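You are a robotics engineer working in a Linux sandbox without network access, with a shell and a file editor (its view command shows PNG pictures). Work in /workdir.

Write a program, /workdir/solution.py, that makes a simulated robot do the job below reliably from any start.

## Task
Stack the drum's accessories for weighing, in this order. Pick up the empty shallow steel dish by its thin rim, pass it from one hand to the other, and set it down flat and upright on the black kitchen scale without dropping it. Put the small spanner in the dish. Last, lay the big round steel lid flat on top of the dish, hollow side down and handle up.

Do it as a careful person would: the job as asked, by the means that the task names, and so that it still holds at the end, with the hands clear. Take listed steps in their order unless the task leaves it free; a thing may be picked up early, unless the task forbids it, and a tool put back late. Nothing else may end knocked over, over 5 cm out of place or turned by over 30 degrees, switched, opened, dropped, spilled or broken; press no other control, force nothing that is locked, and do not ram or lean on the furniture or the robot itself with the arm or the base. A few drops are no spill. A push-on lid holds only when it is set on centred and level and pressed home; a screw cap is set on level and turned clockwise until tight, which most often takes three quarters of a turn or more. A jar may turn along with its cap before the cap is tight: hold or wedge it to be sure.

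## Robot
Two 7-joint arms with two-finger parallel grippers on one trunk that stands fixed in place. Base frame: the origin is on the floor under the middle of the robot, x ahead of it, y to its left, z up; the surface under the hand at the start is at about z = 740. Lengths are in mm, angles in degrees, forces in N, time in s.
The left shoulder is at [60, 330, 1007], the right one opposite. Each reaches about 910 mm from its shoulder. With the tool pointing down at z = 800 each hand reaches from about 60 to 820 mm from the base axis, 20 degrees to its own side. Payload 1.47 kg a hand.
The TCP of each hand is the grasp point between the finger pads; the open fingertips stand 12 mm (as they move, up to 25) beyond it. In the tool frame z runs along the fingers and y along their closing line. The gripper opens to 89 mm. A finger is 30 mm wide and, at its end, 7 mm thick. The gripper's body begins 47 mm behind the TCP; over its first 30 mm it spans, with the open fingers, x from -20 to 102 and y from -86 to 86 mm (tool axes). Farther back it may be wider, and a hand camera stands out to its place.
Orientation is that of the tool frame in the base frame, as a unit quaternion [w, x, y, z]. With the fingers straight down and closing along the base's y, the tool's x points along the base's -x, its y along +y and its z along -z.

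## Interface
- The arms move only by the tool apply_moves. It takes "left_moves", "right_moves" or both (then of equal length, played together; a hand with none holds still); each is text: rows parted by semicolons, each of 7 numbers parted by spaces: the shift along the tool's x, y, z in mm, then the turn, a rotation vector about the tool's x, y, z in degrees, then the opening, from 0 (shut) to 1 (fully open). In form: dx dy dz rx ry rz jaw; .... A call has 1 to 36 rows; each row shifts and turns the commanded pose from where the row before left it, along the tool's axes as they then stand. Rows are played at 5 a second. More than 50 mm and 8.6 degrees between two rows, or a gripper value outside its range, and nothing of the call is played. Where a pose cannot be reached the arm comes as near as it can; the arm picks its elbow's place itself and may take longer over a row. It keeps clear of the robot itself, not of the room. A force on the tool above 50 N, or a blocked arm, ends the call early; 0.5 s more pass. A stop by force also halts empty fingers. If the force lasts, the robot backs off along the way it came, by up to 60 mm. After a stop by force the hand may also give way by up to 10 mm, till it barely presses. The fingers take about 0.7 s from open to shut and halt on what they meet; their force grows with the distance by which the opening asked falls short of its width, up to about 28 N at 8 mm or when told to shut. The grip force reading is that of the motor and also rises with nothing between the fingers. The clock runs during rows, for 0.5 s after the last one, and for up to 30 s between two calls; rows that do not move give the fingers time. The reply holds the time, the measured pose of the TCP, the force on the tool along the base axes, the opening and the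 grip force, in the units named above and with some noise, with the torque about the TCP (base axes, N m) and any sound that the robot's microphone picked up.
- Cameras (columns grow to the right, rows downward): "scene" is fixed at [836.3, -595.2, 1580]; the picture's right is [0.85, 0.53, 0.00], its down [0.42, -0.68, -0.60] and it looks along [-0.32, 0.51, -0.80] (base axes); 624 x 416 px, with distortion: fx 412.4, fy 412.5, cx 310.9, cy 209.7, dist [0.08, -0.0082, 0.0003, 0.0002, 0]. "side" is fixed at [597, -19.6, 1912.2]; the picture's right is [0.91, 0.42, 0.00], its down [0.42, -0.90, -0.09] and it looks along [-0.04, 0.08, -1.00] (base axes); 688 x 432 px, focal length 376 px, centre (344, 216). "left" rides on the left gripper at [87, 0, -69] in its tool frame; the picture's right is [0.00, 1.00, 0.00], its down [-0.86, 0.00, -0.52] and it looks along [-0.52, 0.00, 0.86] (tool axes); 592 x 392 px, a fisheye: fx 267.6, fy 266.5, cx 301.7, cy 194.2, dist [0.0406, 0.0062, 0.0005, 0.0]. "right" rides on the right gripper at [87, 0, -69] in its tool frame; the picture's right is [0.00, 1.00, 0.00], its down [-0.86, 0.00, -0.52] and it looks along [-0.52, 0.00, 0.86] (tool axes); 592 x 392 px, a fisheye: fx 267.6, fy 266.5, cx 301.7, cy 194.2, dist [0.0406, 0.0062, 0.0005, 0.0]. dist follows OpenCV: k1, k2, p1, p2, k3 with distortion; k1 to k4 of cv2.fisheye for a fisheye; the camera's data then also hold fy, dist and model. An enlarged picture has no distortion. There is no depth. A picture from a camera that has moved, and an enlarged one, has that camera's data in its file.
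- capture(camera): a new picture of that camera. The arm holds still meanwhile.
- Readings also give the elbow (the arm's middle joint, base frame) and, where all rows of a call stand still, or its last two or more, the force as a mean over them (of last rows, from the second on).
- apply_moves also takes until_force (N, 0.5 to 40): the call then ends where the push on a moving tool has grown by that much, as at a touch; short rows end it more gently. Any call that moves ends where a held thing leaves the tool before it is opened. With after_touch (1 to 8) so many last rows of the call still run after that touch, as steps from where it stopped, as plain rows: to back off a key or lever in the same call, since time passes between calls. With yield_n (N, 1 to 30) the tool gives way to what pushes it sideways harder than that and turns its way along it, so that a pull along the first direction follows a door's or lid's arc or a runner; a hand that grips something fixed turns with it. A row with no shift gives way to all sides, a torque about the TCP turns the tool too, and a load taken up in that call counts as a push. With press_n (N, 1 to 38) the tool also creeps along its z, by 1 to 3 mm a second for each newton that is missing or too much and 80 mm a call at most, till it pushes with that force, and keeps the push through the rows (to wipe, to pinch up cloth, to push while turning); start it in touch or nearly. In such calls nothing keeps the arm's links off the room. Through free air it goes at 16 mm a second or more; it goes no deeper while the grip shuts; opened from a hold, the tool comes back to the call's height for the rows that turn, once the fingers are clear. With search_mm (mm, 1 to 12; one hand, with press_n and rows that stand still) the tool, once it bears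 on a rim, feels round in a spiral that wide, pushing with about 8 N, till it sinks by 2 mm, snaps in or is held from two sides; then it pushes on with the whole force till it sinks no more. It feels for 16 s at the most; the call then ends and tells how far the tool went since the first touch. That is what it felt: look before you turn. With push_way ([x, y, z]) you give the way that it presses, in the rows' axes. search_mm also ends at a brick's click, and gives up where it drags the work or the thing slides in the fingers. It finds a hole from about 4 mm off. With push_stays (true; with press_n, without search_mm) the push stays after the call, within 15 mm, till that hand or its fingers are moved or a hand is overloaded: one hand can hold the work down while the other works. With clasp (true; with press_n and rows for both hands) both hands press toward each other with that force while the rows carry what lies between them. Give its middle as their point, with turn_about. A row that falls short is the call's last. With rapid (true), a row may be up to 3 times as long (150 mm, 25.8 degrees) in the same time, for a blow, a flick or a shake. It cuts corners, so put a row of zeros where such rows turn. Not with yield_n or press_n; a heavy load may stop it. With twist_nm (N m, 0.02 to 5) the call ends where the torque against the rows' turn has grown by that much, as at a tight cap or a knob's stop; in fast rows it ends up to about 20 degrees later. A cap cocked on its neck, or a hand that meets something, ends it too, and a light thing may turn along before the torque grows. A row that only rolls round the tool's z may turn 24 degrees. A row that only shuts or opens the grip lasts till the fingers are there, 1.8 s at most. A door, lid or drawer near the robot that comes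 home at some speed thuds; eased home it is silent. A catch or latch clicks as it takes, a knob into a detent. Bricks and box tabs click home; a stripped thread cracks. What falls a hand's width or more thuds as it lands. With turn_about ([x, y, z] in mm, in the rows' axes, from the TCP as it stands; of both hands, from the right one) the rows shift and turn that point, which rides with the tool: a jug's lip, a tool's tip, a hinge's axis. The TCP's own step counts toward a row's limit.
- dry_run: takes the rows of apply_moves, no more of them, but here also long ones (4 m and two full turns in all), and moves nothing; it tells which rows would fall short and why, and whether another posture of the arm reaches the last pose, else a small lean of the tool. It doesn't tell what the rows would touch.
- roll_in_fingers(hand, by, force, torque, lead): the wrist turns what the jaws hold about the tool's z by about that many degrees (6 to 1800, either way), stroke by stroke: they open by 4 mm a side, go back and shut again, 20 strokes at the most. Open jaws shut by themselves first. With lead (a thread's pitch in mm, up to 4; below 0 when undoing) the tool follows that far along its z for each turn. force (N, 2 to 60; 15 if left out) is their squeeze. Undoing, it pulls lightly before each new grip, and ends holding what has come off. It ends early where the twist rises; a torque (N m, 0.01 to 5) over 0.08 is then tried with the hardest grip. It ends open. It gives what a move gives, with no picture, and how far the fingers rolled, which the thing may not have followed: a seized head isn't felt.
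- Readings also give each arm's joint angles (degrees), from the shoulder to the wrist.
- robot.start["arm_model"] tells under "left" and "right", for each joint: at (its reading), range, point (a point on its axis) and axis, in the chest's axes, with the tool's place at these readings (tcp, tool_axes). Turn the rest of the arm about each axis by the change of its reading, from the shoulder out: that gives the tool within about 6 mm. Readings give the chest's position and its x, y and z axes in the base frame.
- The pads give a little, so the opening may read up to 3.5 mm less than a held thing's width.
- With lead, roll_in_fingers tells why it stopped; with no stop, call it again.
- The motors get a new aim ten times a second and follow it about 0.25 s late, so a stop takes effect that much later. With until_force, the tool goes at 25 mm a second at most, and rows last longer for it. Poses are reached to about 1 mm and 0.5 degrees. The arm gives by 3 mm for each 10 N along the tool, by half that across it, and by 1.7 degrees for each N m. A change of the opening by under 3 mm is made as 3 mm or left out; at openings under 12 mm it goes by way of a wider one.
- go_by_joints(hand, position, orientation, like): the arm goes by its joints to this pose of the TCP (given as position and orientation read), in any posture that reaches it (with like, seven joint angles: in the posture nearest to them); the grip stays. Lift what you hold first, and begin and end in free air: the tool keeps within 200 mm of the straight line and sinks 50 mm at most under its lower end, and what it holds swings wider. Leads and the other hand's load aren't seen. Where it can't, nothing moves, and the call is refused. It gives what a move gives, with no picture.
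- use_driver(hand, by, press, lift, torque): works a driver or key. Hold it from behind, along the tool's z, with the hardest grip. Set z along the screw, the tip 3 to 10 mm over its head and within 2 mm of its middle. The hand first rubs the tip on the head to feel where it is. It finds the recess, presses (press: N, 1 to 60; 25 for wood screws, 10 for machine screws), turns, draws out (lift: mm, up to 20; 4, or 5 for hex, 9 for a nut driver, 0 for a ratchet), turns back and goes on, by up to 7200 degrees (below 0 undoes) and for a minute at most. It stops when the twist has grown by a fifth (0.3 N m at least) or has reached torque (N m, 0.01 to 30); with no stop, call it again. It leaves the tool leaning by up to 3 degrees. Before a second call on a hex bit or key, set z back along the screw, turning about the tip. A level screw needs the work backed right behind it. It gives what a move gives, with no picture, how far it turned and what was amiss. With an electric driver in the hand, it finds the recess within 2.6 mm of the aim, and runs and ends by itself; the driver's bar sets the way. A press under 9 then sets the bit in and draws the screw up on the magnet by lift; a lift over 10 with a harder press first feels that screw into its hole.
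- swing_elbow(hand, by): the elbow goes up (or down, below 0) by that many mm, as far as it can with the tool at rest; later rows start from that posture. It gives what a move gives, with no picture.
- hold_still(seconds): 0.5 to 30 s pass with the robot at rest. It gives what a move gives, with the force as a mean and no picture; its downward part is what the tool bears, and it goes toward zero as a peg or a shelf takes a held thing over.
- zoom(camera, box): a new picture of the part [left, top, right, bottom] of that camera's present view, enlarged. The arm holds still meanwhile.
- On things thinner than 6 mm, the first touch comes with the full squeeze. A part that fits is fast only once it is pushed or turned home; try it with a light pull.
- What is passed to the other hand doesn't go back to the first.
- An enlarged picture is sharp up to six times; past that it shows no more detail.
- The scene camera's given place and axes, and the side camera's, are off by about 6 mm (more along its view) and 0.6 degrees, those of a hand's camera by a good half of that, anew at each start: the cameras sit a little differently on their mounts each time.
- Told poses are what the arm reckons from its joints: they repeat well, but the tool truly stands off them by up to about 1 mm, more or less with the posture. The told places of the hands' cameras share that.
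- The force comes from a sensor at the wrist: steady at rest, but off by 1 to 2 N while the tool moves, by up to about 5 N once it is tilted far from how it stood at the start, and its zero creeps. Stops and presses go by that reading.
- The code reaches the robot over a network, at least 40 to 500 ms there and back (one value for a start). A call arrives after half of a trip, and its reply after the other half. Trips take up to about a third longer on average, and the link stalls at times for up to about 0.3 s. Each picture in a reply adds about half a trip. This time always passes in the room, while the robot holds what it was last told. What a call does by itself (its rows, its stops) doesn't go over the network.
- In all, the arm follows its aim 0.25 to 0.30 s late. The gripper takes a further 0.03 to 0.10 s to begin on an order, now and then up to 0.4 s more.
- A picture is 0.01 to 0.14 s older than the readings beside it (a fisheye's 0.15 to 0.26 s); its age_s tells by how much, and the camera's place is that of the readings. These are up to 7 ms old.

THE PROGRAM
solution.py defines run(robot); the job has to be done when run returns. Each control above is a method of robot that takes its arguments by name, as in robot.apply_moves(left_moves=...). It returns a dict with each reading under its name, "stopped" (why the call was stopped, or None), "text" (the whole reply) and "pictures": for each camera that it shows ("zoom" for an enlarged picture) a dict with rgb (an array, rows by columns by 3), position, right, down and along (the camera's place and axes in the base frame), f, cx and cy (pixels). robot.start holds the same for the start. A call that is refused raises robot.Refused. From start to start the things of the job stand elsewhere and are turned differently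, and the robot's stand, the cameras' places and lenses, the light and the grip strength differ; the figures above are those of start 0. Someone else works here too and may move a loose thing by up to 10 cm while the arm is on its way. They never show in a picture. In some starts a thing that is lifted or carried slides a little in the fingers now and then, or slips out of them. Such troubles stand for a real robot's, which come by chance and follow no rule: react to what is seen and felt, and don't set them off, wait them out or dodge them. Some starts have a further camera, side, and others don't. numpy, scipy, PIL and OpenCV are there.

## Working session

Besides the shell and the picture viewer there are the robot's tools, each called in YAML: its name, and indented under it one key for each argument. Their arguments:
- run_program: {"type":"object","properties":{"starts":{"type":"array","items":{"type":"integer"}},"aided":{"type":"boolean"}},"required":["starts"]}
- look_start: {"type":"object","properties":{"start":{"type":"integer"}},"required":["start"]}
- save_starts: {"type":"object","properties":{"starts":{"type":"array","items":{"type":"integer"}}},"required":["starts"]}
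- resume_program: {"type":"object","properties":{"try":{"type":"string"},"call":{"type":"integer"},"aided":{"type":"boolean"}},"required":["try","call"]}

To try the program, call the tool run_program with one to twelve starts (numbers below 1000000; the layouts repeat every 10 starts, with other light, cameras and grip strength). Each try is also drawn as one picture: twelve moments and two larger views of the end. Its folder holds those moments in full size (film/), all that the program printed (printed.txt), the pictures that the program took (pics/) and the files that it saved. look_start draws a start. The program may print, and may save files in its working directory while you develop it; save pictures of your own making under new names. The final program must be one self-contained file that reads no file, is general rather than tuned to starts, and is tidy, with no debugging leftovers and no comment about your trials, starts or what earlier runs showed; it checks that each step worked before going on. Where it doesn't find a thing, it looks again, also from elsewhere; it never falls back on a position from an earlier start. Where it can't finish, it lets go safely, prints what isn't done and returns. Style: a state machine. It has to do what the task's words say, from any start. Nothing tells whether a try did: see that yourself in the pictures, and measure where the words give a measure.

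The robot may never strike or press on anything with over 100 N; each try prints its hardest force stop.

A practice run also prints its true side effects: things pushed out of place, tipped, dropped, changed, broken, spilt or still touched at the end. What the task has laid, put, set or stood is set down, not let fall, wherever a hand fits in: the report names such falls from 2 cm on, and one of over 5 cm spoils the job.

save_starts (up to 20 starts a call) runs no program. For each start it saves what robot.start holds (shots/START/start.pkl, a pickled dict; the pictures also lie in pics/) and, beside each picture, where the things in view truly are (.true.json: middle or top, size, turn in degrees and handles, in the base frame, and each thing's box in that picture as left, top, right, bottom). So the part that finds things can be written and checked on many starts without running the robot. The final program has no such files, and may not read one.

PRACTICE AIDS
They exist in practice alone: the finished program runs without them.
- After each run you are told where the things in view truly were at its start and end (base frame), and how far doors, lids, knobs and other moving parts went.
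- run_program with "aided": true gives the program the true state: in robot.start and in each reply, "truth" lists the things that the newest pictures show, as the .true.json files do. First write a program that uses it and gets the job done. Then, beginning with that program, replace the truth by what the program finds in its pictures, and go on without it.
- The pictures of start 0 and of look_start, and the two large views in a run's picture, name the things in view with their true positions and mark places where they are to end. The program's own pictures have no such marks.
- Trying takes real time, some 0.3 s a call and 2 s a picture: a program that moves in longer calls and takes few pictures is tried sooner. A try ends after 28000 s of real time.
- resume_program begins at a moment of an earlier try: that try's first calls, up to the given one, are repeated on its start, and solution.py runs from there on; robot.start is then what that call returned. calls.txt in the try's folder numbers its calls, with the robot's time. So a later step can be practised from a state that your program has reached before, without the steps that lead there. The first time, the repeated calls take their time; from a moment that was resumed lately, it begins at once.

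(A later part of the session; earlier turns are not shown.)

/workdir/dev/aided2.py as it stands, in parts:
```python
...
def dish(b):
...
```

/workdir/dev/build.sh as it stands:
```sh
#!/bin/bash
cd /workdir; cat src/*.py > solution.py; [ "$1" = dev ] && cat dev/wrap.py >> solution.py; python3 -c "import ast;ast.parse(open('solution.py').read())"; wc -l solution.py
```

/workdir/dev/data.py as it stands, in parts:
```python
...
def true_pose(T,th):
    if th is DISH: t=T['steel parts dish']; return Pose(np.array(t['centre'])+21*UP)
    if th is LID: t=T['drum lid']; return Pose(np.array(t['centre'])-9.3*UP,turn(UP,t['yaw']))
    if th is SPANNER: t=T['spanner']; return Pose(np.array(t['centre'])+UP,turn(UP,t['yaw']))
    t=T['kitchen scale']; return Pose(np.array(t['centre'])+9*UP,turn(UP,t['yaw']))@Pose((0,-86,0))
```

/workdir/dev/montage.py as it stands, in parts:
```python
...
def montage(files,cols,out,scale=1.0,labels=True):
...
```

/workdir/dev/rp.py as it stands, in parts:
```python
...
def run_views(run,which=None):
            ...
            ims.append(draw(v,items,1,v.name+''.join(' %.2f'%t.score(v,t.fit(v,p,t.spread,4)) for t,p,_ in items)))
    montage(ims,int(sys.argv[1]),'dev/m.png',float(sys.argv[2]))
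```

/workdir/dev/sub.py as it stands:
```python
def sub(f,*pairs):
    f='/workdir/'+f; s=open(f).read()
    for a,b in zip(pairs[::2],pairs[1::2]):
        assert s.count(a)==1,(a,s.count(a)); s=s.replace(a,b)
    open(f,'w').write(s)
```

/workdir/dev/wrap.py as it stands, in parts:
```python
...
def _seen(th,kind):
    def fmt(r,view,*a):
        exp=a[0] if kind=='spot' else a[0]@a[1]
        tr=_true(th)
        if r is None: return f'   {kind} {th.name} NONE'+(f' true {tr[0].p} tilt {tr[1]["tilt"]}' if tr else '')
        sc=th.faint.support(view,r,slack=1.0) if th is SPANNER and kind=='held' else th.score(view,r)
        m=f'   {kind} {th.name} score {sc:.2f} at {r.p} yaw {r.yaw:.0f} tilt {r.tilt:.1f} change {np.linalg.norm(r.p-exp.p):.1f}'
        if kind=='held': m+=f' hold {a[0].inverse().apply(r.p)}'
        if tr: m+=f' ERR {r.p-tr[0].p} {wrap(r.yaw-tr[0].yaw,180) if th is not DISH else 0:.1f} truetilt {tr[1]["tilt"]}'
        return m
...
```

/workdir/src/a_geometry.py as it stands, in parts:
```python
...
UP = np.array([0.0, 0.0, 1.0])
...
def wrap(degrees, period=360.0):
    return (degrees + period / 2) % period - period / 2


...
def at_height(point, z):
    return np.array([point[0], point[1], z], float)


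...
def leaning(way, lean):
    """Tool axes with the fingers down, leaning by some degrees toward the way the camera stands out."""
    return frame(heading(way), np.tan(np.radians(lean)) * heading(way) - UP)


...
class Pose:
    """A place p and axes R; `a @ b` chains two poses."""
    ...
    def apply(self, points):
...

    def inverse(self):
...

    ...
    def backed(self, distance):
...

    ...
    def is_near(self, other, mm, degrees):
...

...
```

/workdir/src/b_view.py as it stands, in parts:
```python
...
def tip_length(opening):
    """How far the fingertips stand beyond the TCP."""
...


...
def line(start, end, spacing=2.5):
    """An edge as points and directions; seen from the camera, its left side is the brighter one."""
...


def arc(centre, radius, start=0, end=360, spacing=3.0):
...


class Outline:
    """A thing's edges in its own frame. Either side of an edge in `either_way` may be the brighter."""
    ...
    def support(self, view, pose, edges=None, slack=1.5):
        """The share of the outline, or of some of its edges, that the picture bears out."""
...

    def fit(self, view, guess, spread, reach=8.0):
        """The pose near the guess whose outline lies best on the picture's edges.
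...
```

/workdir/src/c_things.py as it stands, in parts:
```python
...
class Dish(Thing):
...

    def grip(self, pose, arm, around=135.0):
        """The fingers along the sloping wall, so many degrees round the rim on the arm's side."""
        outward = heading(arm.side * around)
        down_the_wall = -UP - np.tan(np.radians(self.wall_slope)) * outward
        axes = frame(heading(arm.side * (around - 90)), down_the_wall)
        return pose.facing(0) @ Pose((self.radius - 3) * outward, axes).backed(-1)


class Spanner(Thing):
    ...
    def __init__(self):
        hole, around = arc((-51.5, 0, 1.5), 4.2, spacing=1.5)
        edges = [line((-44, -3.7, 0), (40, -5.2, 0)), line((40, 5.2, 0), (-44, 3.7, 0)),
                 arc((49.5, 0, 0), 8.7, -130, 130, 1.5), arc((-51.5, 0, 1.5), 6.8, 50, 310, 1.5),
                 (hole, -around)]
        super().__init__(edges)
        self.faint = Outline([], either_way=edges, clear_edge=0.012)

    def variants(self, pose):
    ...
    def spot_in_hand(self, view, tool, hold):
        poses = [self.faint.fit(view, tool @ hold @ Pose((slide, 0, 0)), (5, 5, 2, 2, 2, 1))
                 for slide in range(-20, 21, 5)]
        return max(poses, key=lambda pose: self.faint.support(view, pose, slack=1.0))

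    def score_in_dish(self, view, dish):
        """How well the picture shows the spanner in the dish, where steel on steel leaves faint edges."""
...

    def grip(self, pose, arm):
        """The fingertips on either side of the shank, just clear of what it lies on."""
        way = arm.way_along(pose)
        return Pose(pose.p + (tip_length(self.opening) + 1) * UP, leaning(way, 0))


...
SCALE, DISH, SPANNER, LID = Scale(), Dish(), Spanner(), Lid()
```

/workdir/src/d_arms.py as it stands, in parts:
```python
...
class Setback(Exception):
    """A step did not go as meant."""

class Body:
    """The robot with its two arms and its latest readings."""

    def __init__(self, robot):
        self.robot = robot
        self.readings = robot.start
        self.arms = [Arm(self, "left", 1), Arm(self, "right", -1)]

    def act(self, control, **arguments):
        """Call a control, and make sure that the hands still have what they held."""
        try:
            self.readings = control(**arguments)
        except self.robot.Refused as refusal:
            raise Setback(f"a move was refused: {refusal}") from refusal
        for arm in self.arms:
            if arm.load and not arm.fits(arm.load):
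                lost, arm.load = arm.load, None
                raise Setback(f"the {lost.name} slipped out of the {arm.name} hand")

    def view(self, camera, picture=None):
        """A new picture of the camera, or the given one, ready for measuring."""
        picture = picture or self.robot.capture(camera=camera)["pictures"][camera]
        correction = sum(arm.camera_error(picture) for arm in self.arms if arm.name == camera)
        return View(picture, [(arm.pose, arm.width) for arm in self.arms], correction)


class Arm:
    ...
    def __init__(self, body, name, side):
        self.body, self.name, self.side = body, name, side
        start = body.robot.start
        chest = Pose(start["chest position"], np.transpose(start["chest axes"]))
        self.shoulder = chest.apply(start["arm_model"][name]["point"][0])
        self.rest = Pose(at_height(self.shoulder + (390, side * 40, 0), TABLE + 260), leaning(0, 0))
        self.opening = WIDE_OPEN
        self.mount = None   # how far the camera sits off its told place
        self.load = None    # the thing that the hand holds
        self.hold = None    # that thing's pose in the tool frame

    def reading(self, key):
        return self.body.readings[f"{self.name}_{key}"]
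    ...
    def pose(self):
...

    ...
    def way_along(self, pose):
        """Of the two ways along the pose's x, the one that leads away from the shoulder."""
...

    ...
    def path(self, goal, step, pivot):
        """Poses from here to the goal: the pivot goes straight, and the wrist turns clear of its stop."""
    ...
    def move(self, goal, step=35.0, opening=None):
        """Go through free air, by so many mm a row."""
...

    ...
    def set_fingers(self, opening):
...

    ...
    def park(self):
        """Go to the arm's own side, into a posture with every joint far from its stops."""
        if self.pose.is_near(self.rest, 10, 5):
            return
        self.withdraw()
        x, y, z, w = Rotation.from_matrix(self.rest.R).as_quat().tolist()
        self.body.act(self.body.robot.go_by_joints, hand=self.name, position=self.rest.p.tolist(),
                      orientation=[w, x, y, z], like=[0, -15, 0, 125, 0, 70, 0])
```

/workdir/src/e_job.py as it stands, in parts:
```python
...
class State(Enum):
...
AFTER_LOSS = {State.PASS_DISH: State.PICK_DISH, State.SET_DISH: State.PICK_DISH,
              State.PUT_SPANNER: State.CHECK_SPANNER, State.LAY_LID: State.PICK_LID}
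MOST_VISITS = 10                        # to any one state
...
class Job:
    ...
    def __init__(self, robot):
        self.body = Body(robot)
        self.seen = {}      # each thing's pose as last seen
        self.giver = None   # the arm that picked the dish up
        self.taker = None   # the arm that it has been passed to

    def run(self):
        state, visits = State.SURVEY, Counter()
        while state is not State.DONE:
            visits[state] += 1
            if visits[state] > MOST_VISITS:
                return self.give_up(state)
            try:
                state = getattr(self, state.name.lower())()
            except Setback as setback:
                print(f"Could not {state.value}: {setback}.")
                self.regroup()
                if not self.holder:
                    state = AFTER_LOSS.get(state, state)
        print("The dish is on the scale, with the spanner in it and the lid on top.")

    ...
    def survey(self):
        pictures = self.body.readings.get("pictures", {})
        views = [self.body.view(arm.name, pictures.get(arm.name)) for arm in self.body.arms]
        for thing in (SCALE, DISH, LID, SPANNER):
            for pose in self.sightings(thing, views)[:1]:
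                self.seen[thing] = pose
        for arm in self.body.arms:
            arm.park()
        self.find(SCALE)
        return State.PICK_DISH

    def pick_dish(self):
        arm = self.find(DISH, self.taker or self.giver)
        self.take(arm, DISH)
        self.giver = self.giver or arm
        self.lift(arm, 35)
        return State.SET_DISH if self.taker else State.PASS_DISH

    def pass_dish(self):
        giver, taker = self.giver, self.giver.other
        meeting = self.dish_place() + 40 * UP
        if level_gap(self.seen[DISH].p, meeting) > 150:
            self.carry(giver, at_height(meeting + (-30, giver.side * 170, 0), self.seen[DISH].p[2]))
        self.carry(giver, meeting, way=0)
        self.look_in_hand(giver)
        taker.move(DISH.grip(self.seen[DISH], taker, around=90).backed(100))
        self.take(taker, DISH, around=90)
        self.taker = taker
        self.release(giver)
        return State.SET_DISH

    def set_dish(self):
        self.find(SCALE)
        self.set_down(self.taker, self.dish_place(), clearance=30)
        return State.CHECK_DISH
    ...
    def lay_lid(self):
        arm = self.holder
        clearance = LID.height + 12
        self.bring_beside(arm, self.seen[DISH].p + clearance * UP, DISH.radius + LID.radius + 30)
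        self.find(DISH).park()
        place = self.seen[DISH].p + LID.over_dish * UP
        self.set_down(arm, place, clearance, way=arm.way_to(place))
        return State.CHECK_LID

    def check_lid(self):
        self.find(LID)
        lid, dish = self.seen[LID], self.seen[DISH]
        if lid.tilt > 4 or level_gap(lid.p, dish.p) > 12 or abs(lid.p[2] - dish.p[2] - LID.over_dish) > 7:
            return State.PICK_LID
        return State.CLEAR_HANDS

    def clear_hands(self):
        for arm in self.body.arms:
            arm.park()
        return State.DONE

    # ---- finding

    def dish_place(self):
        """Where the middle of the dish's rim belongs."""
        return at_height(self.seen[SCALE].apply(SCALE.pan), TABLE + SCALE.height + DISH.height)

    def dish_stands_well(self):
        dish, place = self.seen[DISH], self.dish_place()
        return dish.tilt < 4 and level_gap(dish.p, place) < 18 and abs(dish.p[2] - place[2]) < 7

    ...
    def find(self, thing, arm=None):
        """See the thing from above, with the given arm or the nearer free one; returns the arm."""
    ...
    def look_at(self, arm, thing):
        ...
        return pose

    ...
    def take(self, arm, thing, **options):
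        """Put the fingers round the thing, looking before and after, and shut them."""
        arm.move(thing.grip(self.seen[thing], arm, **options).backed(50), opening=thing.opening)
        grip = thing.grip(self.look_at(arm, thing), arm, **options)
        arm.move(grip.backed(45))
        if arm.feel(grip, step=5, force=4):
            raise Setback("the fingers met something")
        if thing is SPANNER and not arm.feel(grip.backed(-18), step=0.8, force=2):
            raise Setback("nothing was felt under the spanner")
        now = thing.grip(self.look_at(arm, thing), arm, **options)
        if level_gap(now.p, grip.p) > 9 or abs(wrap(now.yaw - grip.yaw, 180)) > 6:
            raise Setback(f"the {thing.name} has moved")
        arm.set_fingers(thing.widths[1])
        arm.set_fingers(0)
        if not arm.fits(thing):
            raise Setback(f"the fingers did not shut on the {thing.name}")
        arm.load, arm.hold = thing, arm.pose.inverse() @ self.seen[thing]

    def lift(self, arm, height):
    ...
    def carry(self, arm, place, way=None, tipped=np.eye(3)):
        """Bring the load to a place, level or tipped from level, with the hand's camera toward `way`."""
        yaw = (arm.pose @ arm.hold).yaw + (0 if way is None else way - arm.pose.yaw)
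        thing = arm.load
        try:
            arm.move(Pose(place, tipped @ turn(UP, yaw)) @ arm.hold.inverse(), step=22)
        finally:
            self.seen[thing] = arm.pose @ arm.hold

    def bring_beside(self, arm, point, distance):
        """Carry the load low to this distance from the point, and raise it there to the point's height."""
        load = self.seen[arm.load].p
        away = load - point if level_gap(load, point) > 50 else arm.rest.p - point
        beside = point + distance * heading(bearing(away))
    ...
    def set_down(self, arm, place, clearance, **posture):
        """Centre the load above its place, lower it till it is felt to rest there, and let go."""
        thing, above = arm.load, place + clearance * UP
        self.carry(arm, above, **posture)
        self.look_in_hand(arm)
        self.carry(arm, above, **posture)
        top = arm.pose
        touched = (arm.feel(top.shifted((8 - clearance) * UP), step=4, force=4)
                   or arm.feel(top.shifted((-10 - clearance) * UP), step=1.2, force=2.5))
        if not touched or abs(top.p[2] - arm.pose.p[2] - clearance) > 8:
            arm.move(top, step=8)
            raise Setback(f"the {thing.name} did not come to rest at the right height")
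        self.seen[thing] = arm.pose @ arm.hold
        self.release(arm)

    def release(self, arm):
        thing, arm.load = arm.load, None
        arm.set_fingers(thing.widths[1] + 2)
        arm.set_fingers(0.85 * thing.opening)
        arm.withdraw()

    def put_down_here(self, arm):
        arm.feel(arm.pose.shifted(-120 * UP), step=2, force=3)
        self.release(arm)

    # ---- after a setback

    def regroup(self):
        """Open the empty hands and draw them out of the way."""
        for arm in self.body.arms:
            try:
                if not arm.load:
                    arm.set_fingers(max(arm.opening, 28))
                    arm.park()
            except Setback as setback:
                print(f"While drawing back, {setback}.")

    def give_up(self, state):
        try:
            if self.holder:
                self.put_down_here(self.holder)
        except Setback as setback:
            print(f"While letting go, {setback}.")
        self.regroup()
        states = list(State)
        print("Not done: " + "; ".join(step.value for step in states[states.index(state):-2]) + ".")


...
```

```bash
cd /workdir && cat >> dev/rp.py <<'EOF'
def tagged(pattern,key):
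    import re
    for d in sorted(glob.glob('runs/'+pattern)):
        if not os.path.exists(d+'/trace.txt'): continue
        lines={int(re.match(r'\[(\d+)',l).group(1)):l for l in open(d+'/trace.txt') if re.search(key,l)}
        for v in run_views(d[5:],lines): v.line=lines[v.i]; yield v
EOF
cat > dev/t14.py <<'EOF'
from rp import *
ims=[]
for v in tagged('00[89]*','held spanner'):
    im=cv2.resize(np.ascontiguousarray(v.picture['rgb'][90:260,240:365,::-1]),None,fx=1.7,fy=1.7,interpolation=cv2.INTER_CUBIC); cv2.putText(im,v.name,(3,14),0,0.45,(0,255,255),1); ims.append(im)
montage(ims,9,'dev/m.png',1)
EOF
python3 dev/t14.py
```

```text
(no output)
```

View /workdir/dev/m.png

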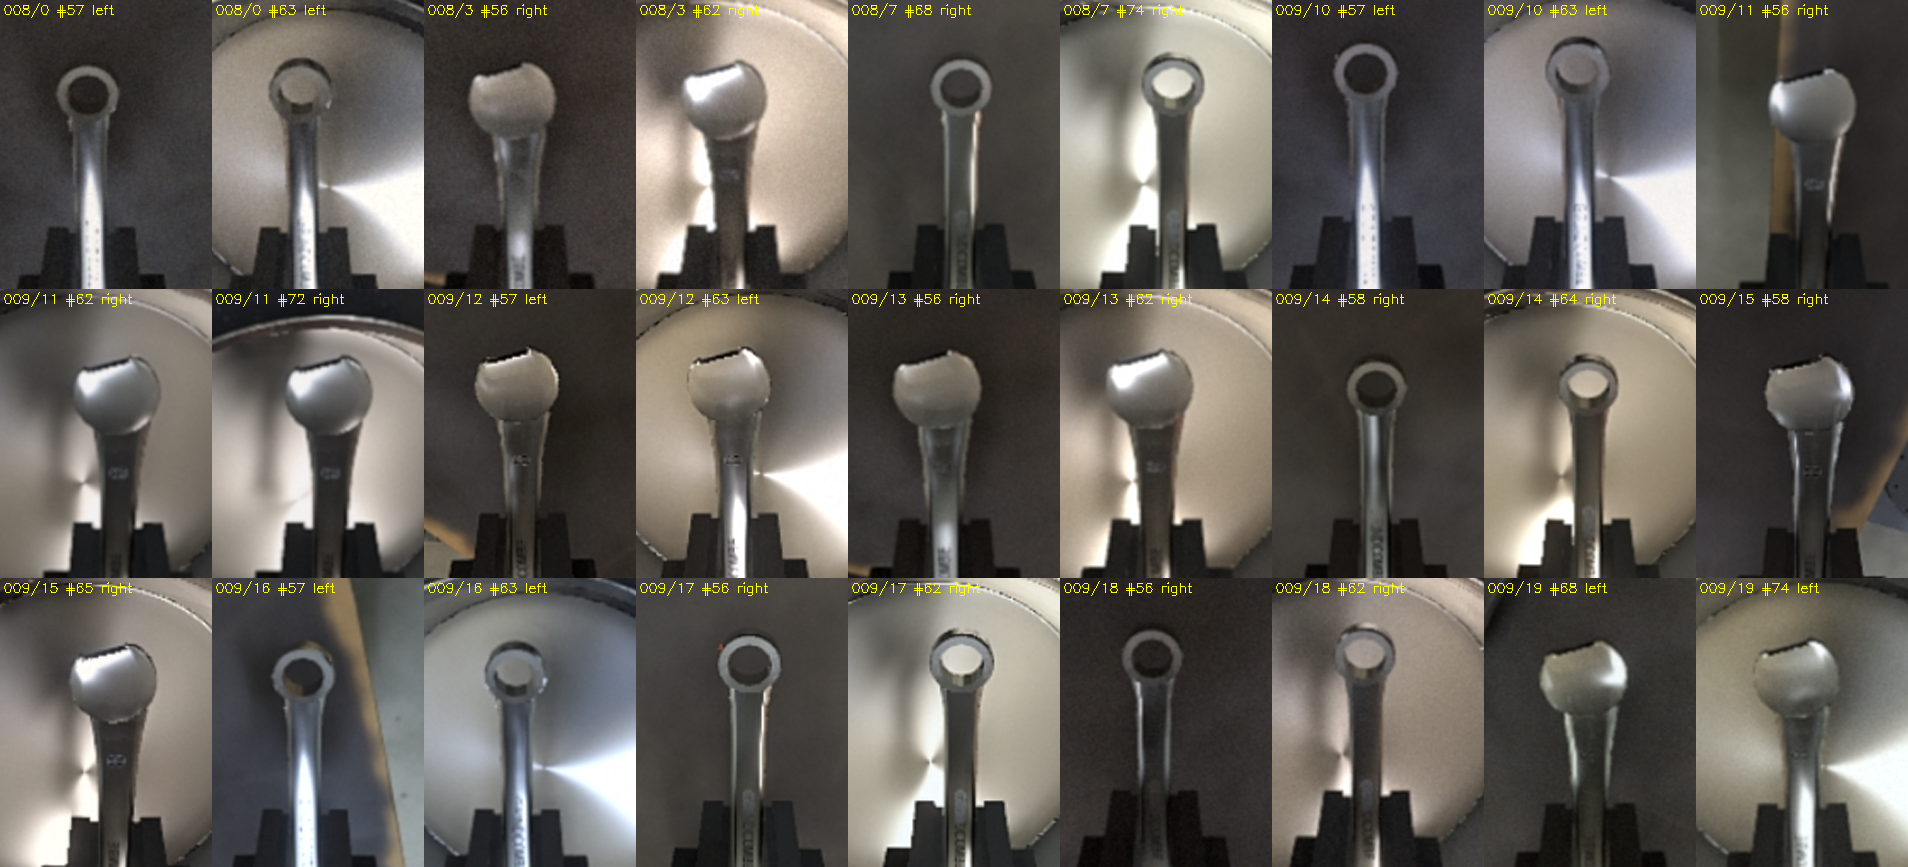

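```bash
cd /workdir && python3 - <<'EOF'
exec(open('dev/sub.py').read())
sub('src/c_things.py',
'''        hole, around = arc((-51.5, 0, 1.5), 4.2, spacing=1.5)
        edges = [line((-44, -3.7, 0), (40, -5.2, 0)), line((40, 5.2, 0), (-44, 3.7, 0)),
                 arc((49.5, 0, 0), 8.7, -130, 130, 1.5), arc((-51.5, 0, 1.5), 6.8, 50, 310, 1.5),
                 (hole, -around)]
''','''        shank = [line((-44, -3.7, 0), (40, -5.2, 0)), line((40, 5.2, 0), (-44, 3.7, 0))]
        head = np.hstack([arc((49.5, 0, 0), 8.6, 50, 340, 1.5), line((57.6, -2.9, 0), (55.0, 6.6, 0), 1.0)])
        ring = arc((-51.5, 0, 1.5), 6.6, 30, 330, 1.5)
        hole, around = arc((-51.5, 0, 1.5), 4.2, spacing=1.5)
        edges = [*shank, head, ring, (hole, -around)]
''',
'''        poses = [self.faint.fit(view, tool @ hold @ Pose((slide, 0, 0)), (5, 5, 2, 2, 2, 1))
                 for slide in range(-20, 21, 5)]
        return max(poses, key=lambda pose: self.faint.support(view, pose, slack=1.0))
''','''        """The fingers leave only the end that points toward the camera in plain sight."""
        end = self.head if hold.R[0, 0] > 0 else self.ring
        poses = [end.fit(view, tool @ hold @ Pose((slide, 0, 0)), (4, 4, 0.3, 0.1, 0.1, 0.1), reach=6)
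                 for slide in range(-24, 25, 4)]
        best = max(poses, key=lambda pose: end.support(view, pose, slack=1.0))
        return best if end.support(view, best, slack=1.0) > 0.5 else tool @ hold
''',
'''        self.faint = Outline([], either_way=edges, clear_edge=0.012)
''','''        self.faint, self.head, self.ring = (Outline([], either_way=part, clear_edge=0.012)
                                            for part in (edges, edges[2:3], edges[3:]))
''')
sub('dev/wrap.py',"sc=th.faint.support(view,r,slack=1.0)","sc=(th.head if a[1].R[0,0]>0 else th.ring).support(view,r,slack=1.0)")
EOF
cat > dev/t14.py <<'EOF'
from rp import *
for v in tagged('00[89]*','held spanner'):
    s=1 if abs(wrap(float(v.line.split('yaw ')[1].split()[0])-v.tool.yaw))<90 else -1
    hold=Pose((0,0,22),np.diag([s,-s,-1])); end=SPANNER.head if s>0 else SPANNER.ring
    poses=[end.fit(v,v.tool@hold@Pose((x,0,0)),(4,4,.3,.1,.1,.1),6) for x in range(-24,25,4)]
    R=sorted([(end.support(v,p,slack=1.0),v.tool.inverse().apply(p.p)) for p in poses],key=lambda a:-a[0])
    nx=[r for r in R if abs(r[1][0]-R[0][1][0])>3][0]
    print(v.name,s,'%.2f'%R[0][0],R[0][1],'next %.2f'%nx[0],nx[1])
for v in tagged('00[89]*','in_dish'): print('%.2f'%SPANNER.score_in_dish(v,true_pose(v.T,DISH)),end=' ')
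EOF
python3 dev/t14.py
cat > dev/errs.py <<'EOF'
import sys,glob,re,collections,numpy as np
np.set_printoptions(precision=1,suppress=True,linewidth=200)
R=collections.OrderedDict()
for f in sorted(sum([glob.glob(f'runs/{p}*/trace.txt') for p in sys.argv[1:]],[])):
    st='SURVEY'; n=0
    for l in open(f):
        if '->' in l: st=l.split('-> ')[1].strip(); n=0
        if 'SETBACK' in l: st='x'
        m=re.search(r'(spot|held) (\w+) score (\S+) .* tilt (\S+) change (\S+)',l)
        if m and st!='x':
            e=re.search(r'ERR \[(.*?)\] (\S+)',l); n+=1
            R.setdefault((st,n,m[1],m[2]),[]).append([float(m[3]),float(m[4]),float(m[5])]+([*map(float,e[1].split()),float(e[2])] if e else []))
        m=re.search(r'in_dish (\S+)',l)
        if m: R.setdefault(('in_dish',),[]).append([float(m[1]),0,0])
for k,a in R.items():
    a=np.array(a); print('%-36s n%3d score %.2f/%.2f tilt %.1f/%.1f change %.1f/%.1f'%(' '.join(map(str,k)),len(a),a[:,0].min(),np.median(a[:,0]),np.median(a[:,1]),a[:,1].max(),np.median(a[:,2]),a[:,2].max()),*(('err',np.median(a[:,3:],0),'max',abs(a[:,3:]).max(0)) if a.shape[1]>3 else ()))
EOF
echo; python3 dev/errs.py 009
```

```text
008/0 #57 left -1 0.95 [ 0.  -0.6 22.1] next 0.42 [-10.1  -0.2  22. ]
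008/0 #63 left -1 0.80 [ 2.3 -0.1 22.1] next 0.44 [12.2 -0.3 22.1]
008/3 #56 right 1 0.90 [-0.5 -0.8 21.9] next 0.57 [-10.4  -2.   22. ]
008/3 #62 right 1 0.86 [-1.2 -0.6 21.9] next 0.58 [-12.2  -3.1  21.3]
008/7 #68 right -1 0.94 [ 0.7 -0.8 22.1] next 0.34 [-10.   -0.7  22. ]
008/7 #74 right -1 0.88 [ 2.1 -0.9 21.8] next 0.42 [11.6 -0.9 21.8]
009/10 #57 left -1 0.96 [ 0.7  0.2 22.1] next 0.42 [-10.    0.3  22. ]
009/10 #63 left -1 0.84 [ 2.4  0.2 22.1] next 0.40 [-17.9   2.7  21.4]
009/11 #56 right 1 0.80 [-0.9 -0.1 21.9] next 0.47 [-11.8  -2.9  22. ]
009/11 #62 right 1 0.86 [-1.2 -0.1 21.9] next 0.59 [-13.4  -3.3  21.3]
009/11 #72 right 1 0.89 [-1.1 -0.4 21.9] next 0.52 [-9.7 -2.5 21.3]
009/12 #57 left 1 0.88 [ 0.2 -1.1 21.9] next 0.52 [-8.4 -2.4 22. ]
009/12 #63 left 1 0.71 [ 0.7 -1.1 22.1] next 0.54 [-10.3   2.9  21.4]
009/13 #56 right 1 0.88 [-0.6 -1.5 21.9] next 0.55 [ 3.3 -1.7 22.1]
009/13 #62 right 1 0.85 [-0.3 -1.5 21.6] next 0.60 [-11.5  -3.7  21.1]
009/14 #58 right -1 0.94 [ 0.9 -0.1 22.1] next 0.37 [-9.5 -0.2 22. ]
009/14 #64 right -1 0.85 [ 2.3  0.3 22.2] next 0.41 [23.2 -1.1 21.8]
009/15 #58 right 1 0.86 [ 0.6 -0.7 21.9] next 0.47 [-8.5 -2.1 22. ]
009/15 #65 right 1 0.83 [ 0.3 -0.6 21.8] next 0.54 [-10.9  -3.3  21.2]
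009/16 #57 left -1 0.92 [ 0.8  0.2 22. ] next 0.42 [-10.    0.4  22. ]
009/16 #63 left -1 0.78 [ 0.8  0.3 22. ] next 0.38 [-7.3  0.8 21.8]
009/17 #56 right -1 0.94 [ 0.2  0.3 22.1] next 0.35 [-10.2   0.1  22. ]
009/17 #62 right -1 0.87 [ 1.7  0.4 22.1] next 0.39 [-17.6  -2.1  21.5]
009/18 #56 right -1 0.93 [ 0.3 -0.  22. ] next 0.39 [-10.1   0.4  22. ]
009/18 #62 right -1 0.86 [ 1.   0.6 22.3] next 0.48 [-17.8  -1.9  21.5]
009/19 #68 left 1 0.85 [-0.7 -1.4 21.9] next 0.51 [-10.1   2.6  22. ]
009/19 #74 left 1 0.75 [-1.2 -1.3 22.1] next 0.57 [-12.    3.2  21.3]
0.83 0.84 0.85 0.85 0.86 0.84 0.88 0.81 0.86 0.83 0.88 0.85 0.81 
SURVEY 1 spot scale                  n 10 score 0.95/0.96 tilt 0.0/0.0 change 2.2/4.4 err [-0.1 -0.2  0.   0.1] max [1.1 1.4 0.  0.6]
PICK_DISH 1 spot dish                n 10 score 0.87/0.89 tilt 2.5/3.0 change 5.3/14.0 err [-1.3  0.1  1.5  0. ] max [3.3 1.8 2.1 0. ]
PICK_DISH 2 spot dish                n 10 score 0.85/0.95 tilt 0.3/0.6 change 2.2/59.3 err [-0.8  0.2 -0.2  0. ] max [25.3 10.7  1.1  0. ]
PICK_DISH 3 spot dish                n  9 score 0.87/0.94 tilt 0.3/1.3 change 0.9/3.6 err [-0.8  0.5 -0.9  0. ] max [1.4 3.2 1.7 0. ]
PICK_DISH 4 held dish                n  9 score 0.85/0.90 tilt 0.8/1.4 change 1.2/4.1 err [-0.4  0.4 -0.5  0. ] max [1.1 2.8 2.5 0. ]
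PASS_DISH 1 held dish                n 10 score 0.77/0.84 tilt 0.2/1.7 change 0.8/5.0 err [-1.1  0.1 -1.1  0. ] max [1.7 3.9 3.8 0. ]
PASS_DISH 2 spot dish                n 10 score 0.82/0.85 tilt 0.7/1.5 change 2.2/5.3 err [0.5 1.4 0.  0. ] max [1.3 2.4 1.1 0. ]
PASS_DISH 3 spot dish                n 10 score 0.75/0.81 tilt 0.8/1.4 change 0.9/1.3 err [ 0.2  0.8 -0.6  0. ] max [1.  1.4 1.9 0. ]
SET_DISH 1 spot scale                n 10 score 0.86/0.92 tilt 0.0/0.0 change 2.3/6.0 err [-0.5 -2.2  0.   0.3] max [3.1 4.7 0.  0.9]
SET_DISH 2 held dish                 n 10 score 0.87/0.89 tilt 0.3/0.8 change 1.2/2.7 err [-0.3  0.  -0.9  0. ] max [0.9 1.1 2.2 0. ]
CHECK_DISH 1 spot dish               n 10 score 0.88/0.89 tilt 2.1/2.6 change 2.9/4.9 err [-0.9  0.   1.4  0. ] max [2.2 1.7 2.3 0. ]
PICK_SPANNER 1 spot spanner          n 10 score 0.93/0.95 tilt 0.1/0.2 change 2.2/7.4 err [ 0.  -0.4  1.3 -0.5] max [1.5 2.  2.4 1. ]
PICK_SPANNER 2 spot spanner          n 10 score 0.90/0.95 tilt 0.2/0.3 change 2.3/3.0 err [ 0.1  0.4 -0.5 -0.3] max [1.  1.3 1.9 0.9]
PICK_SPANNER 3 spot spanner          n 10 score 0.82/0.95 tilt 0.4/0.6 change 1.1/1.9 err [-0.1  0.2 -1.2 -0.2] max [1.7 1.6 3.  1. ]
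PICK_SPANNER 4 held spanner          n 10 score 0.66/0.84 tilt 0.9/1.3 change 0.8/1.8 err [ 0.   0.6 -0.8  0.1] max [2.3 2.4 3.6 1. ]
PUT_SPANNER 1 spot dish              n 10 score 0.88/0.90 tilt 0.4/0.6 change 2.3/3.5 err [ 0.3  0.1 -0.3  0. ] max [1.3 1.  0.8 0. ]
PUT_SPANNER 2 held spanner           n 10 score 0.66/0.79 tilt 12.2/12.9 change 1.9/11.4 err [ 1.6  0.  -2.9  0.5] max [3.6 9.3 5.2 2.5]
CHECK_SPANNER 1 spot dish            n 10 score 0.87/0.89 tilt 1.9/2.8 change 2.3/3.5 err [-0.9  0.1  1.5  0. ] max [1.7 2.  2.6 0. ]
in_dish                              n 10 score 0.81/0.86 tilt 0.0/0.0 change 0.0/0.0
PICK_LID 1 spot lid                  n 10 score 0.88/0.97 tilt 1.4/2.3 change 4.4/6.5 err [-0.1 -1.2  1.6  0.3] max [3.4 3.2 2.3 3.5]
PICK_LID 2 spot lid                  n 10 score 0.90/0.96 tilt 0.3/1.3 change 2.9/4.4 err [-0.2  0.5  0.2 -0.2] max [1.6 1.  0.6 1.2]
PICK_LID 3 spot lid                  n 10 score 0.82/0.95 tilt 0.2/0.9 change 0.6/1.4 err [ 0.2  0.  -0.2 -0.3] max [1.  0.6 0.6 0.9]
PICK_LID 4 held lid                  n 10 score 0.78/0.84 tilt 0.4/1.1 change 1.1/1.9 err [ 0.1 -0.1 -0.6  0.1] max [1.7 1.9 1.  1.1]
LAY_LID 1 spot dish                  n 10 score 0.89/0.91 tilt 1.6/1.9 change 1.5/4.7 err [-0.9 -1.2  1.4  0. ] max [3.4 2.2 2.3 0. ]
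LAY_LID 2 held lid                   n 10 score 0.92/0.93 tilt 0.5/1.2 change 0.9/2.1 err [ 0.2  0.2 -0.4 -0.1] max [1.1 0.9 1.6 1. ]
CHECK_LID 1 spot lid                 n 10 score 0.97/0.98 tilt 1.3/2.5 change 2.7/4.1 err [-0.2  0.1  1.8 -1.1] max [1.3 3.3 2.4 2.4]
```

```bash
cd /workdir && python3 - <<'EOF'
exec(open('dev/sub.py').read())
sub('src/e_job.py',
'''        self.seen = {}      # each thing's pose as last seen
        self.giver = None   # the arm that picked the dish up
        self.taker = None   # the arm that it has been passed to

    def run(self):
        state, visits = State.SURVEY, Counter()
        while state is not State.DONE:
            visits[state] += 1
            if visits[state] > MOST_VISITS:
                return self.give_up(state)
            try:
                state = getattr(self, state.name.lower())()
            except Setback as setback:
                print(f"Could not {state.value}: {setback}.")
                self.regroup()
                if not self.holder:
                    state = AFTER_LOSS.get(state, state)
''','''        self.visits = Counter()
        self.seen = {}      # each thing's pose as last seen
        self.giver = None   # the arm that picked the dish up
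        self.taker = None   # the arm that it has been passed to

    def run(self):
        state = State.SURVEY
        while state is not State.DONE:
            self.visits[state] += 1
            if self.visits[state] > MOST_VISITS:
                return self.give_up(state)
            try:
                state = getattr(self, state.name.lower())()
            except Setback as setback:
                print(f"Could not {state.value}: {setback}.")
                self.regroup(keep_hold=state in AFTER_LOSS and self.visits[state] % 2 == 1)
                if not self.holder:
                    state = AFTER_LOSS.get(state, state)
''',
'''        self.take(arm, DISH)
        self.giver''','''        self.take(arm, DISH, around=self.by_turns(State.PICK_DISH, 135, 135, 95, 160))
        self.giver''',
'''        self.taker = taker
        self.release(giver)
        return State.SET_DISH

    def set_dish(self):
''','''        self.taker = taker
        return State.SET_DISH

    def set_dish(self):
        if self.giver.load:
            self.release(self.giver)
''',
'''            return State.PICK_DISH
        return State.PICK_SPANNER

    def pick_spanner(self):
        arm = self.find(SPANNER)
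        self.take(arm, SPANNER)
''','''            return State.PICK_DISH
        return State.CHECK_SPANNER if self.visits[State.PUT_SPANNER] else State.PICK_SPANNER

    def pick_spanner(self):
        arm = self.find(SPANNER)
        self.take(arm, SPANNER, along=self.by_turns(State.PICK_SPANNER, 0, 0, 20, -20))
''',
'''        self.find(DISH).park()
        place''','''        self.find(DISH).park()
        if not self.dish_stands_well():
            self.put_back(arm)
            return State.PICK_DISH
        place''',
'''    # ---- finding
''','''    def by_turns(self, state, *choices):
        """One of the choices for each visit to the state, so that a failed way is not tried for ever."""
        return choices[(self.visits[state] - 1) % len(choices)]

    # ---- finding
''',
'''        arm.move(thing.grip(self.seen[thing], arm, **options).backed(50), opening=thing.opening)
        grip = thing.grip(self.look_at(arm, thing), arm, **options)
        arm.move(grip.backed(45))
''','''        grip = thing.grip(self.seen[thing], arm, **options)
        for _ in range(4):
            arm.move(grip.backed(50), opening=thing.opening)
            before, grip = grip, thing.grip(self.look_at(arm, thing), arm, **options)
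            if grip.is_near(before, 7, 5):
                break
        arm.move(grip.backed(42))
''',
'''        arm.load, arm.hold = thing, arm.pose.inverse() @ self.seen[thing]
''','''        arm.load, arm.hold, arm.origin = thing, arm.pose.inverse() @ self.seen[thing], arm.pose
''',
'''    # ---- after a setback

    def regroup(self):
        """Open the empty hands and draw them out of the way."""
        for arm in self.body.arms:
            try:
                if not arm.load:
                    arm.set_fingers(max(arm.opening, 28))
                    arm.park()
            except Setback as setback:
                print(f"While drawing back, {setback}.")

    def give_up(self, state):
        try:
            if self.holder:
                self.put_down_here(self.holder)
        except Setback as setback:
            print(f"While letting go, {setback}.")
        self.regroup()
''','''    def put_back(self, arm):
        arm.move(Pose(at_height(arm.origin.p, arm.pose.p[2]), arm.origin.R), step=22)
        self.put_down_here(arm)

    # ---- after a setback

    def regroup(self, keep_hold):
        """Draw the empty hands out of the way, and put a load back unless it is to be kept."""
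        for arm in sorted(self.body.arms, key=lambda arm: arm.load is not None):
            try:
                if arm.load and not keep_hold:
                    self.put_back(arm)
                if not arm.load:
                    arm.set_fingers(max(arm.opening, 28))
                    arm.park()
            except Setback as setback:
                print(f"While drawing back, {setback}.")

    def give_up(self, state):
        self.regroup(keep_hold=False)
''',
'''        self.seen[thing] = arm.pose @ arm.hold
        self.release(arm)

    def release(self, arm):
        thing, arm.load = arm.load, None
''','''        self.release(arm)

    def release(self, arm):
        thing, arm.load = arm.load, None
        self.seen[thing] = arm.pose @ arm.hold
''',
"return dish.tilt < 4 and","return dish.tilt < 5.5 and","if lid.tilt > 4 or","if lid.tilt > 5 or")
sub('src/c_things.py','''    def grip(self, pose, arm):
        """The fingertips on either side of the shank, just clear of what it lies on."""
        way = arm.way_along(pose)
        return Pose(pose.p + (tip_length(self.opening) + 1) * UP, leaning(way, 0))
''','''    def grip(self, pose, arm, along):
        """The fingertips on either side of the shank, just clear of what it lies on."""
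        place = pose.apply((along, 0, 0)) + (tip_length(self.opening) + 1) * UP
        return Pose(place, leaning(arm.way_along(pose), 0))
''',"around=135.0","around")
sub('src/d_arms.py','''        self.hold = None    # that thing's pose in the tool frame
''','''        self.hold = None    # that thing's pose in the tool frame
        self.origin = None  # the tool's pose when it took that thing
''','''        self.body.act(self.body.robot.go_by_joints, hand=self.name, position=self.rest.p.tolist(),
                      orientation=[w, x, y, z], like=[0, -15, 0, 125, 0, 70, 0])
''','''        try:
            self.body.act(self.body.robot.go_by_joints, hand=self.name, position=self.rest.p.tolist(),
                          orientation=[w, x, y, z], like=[0, -15, 0, 125, 0, 70, 0])
        except Refusal:
            self.move(self.rest)
''','''class Body:''','''class Refusal(Setback):
    """The robot would not make a move."""


class Body:''','raise Setback(f"a move was refused','raise Refusal(f"a move was refused')
EOF
dev/build.sh dev
```

```text
1099 solution.py
```

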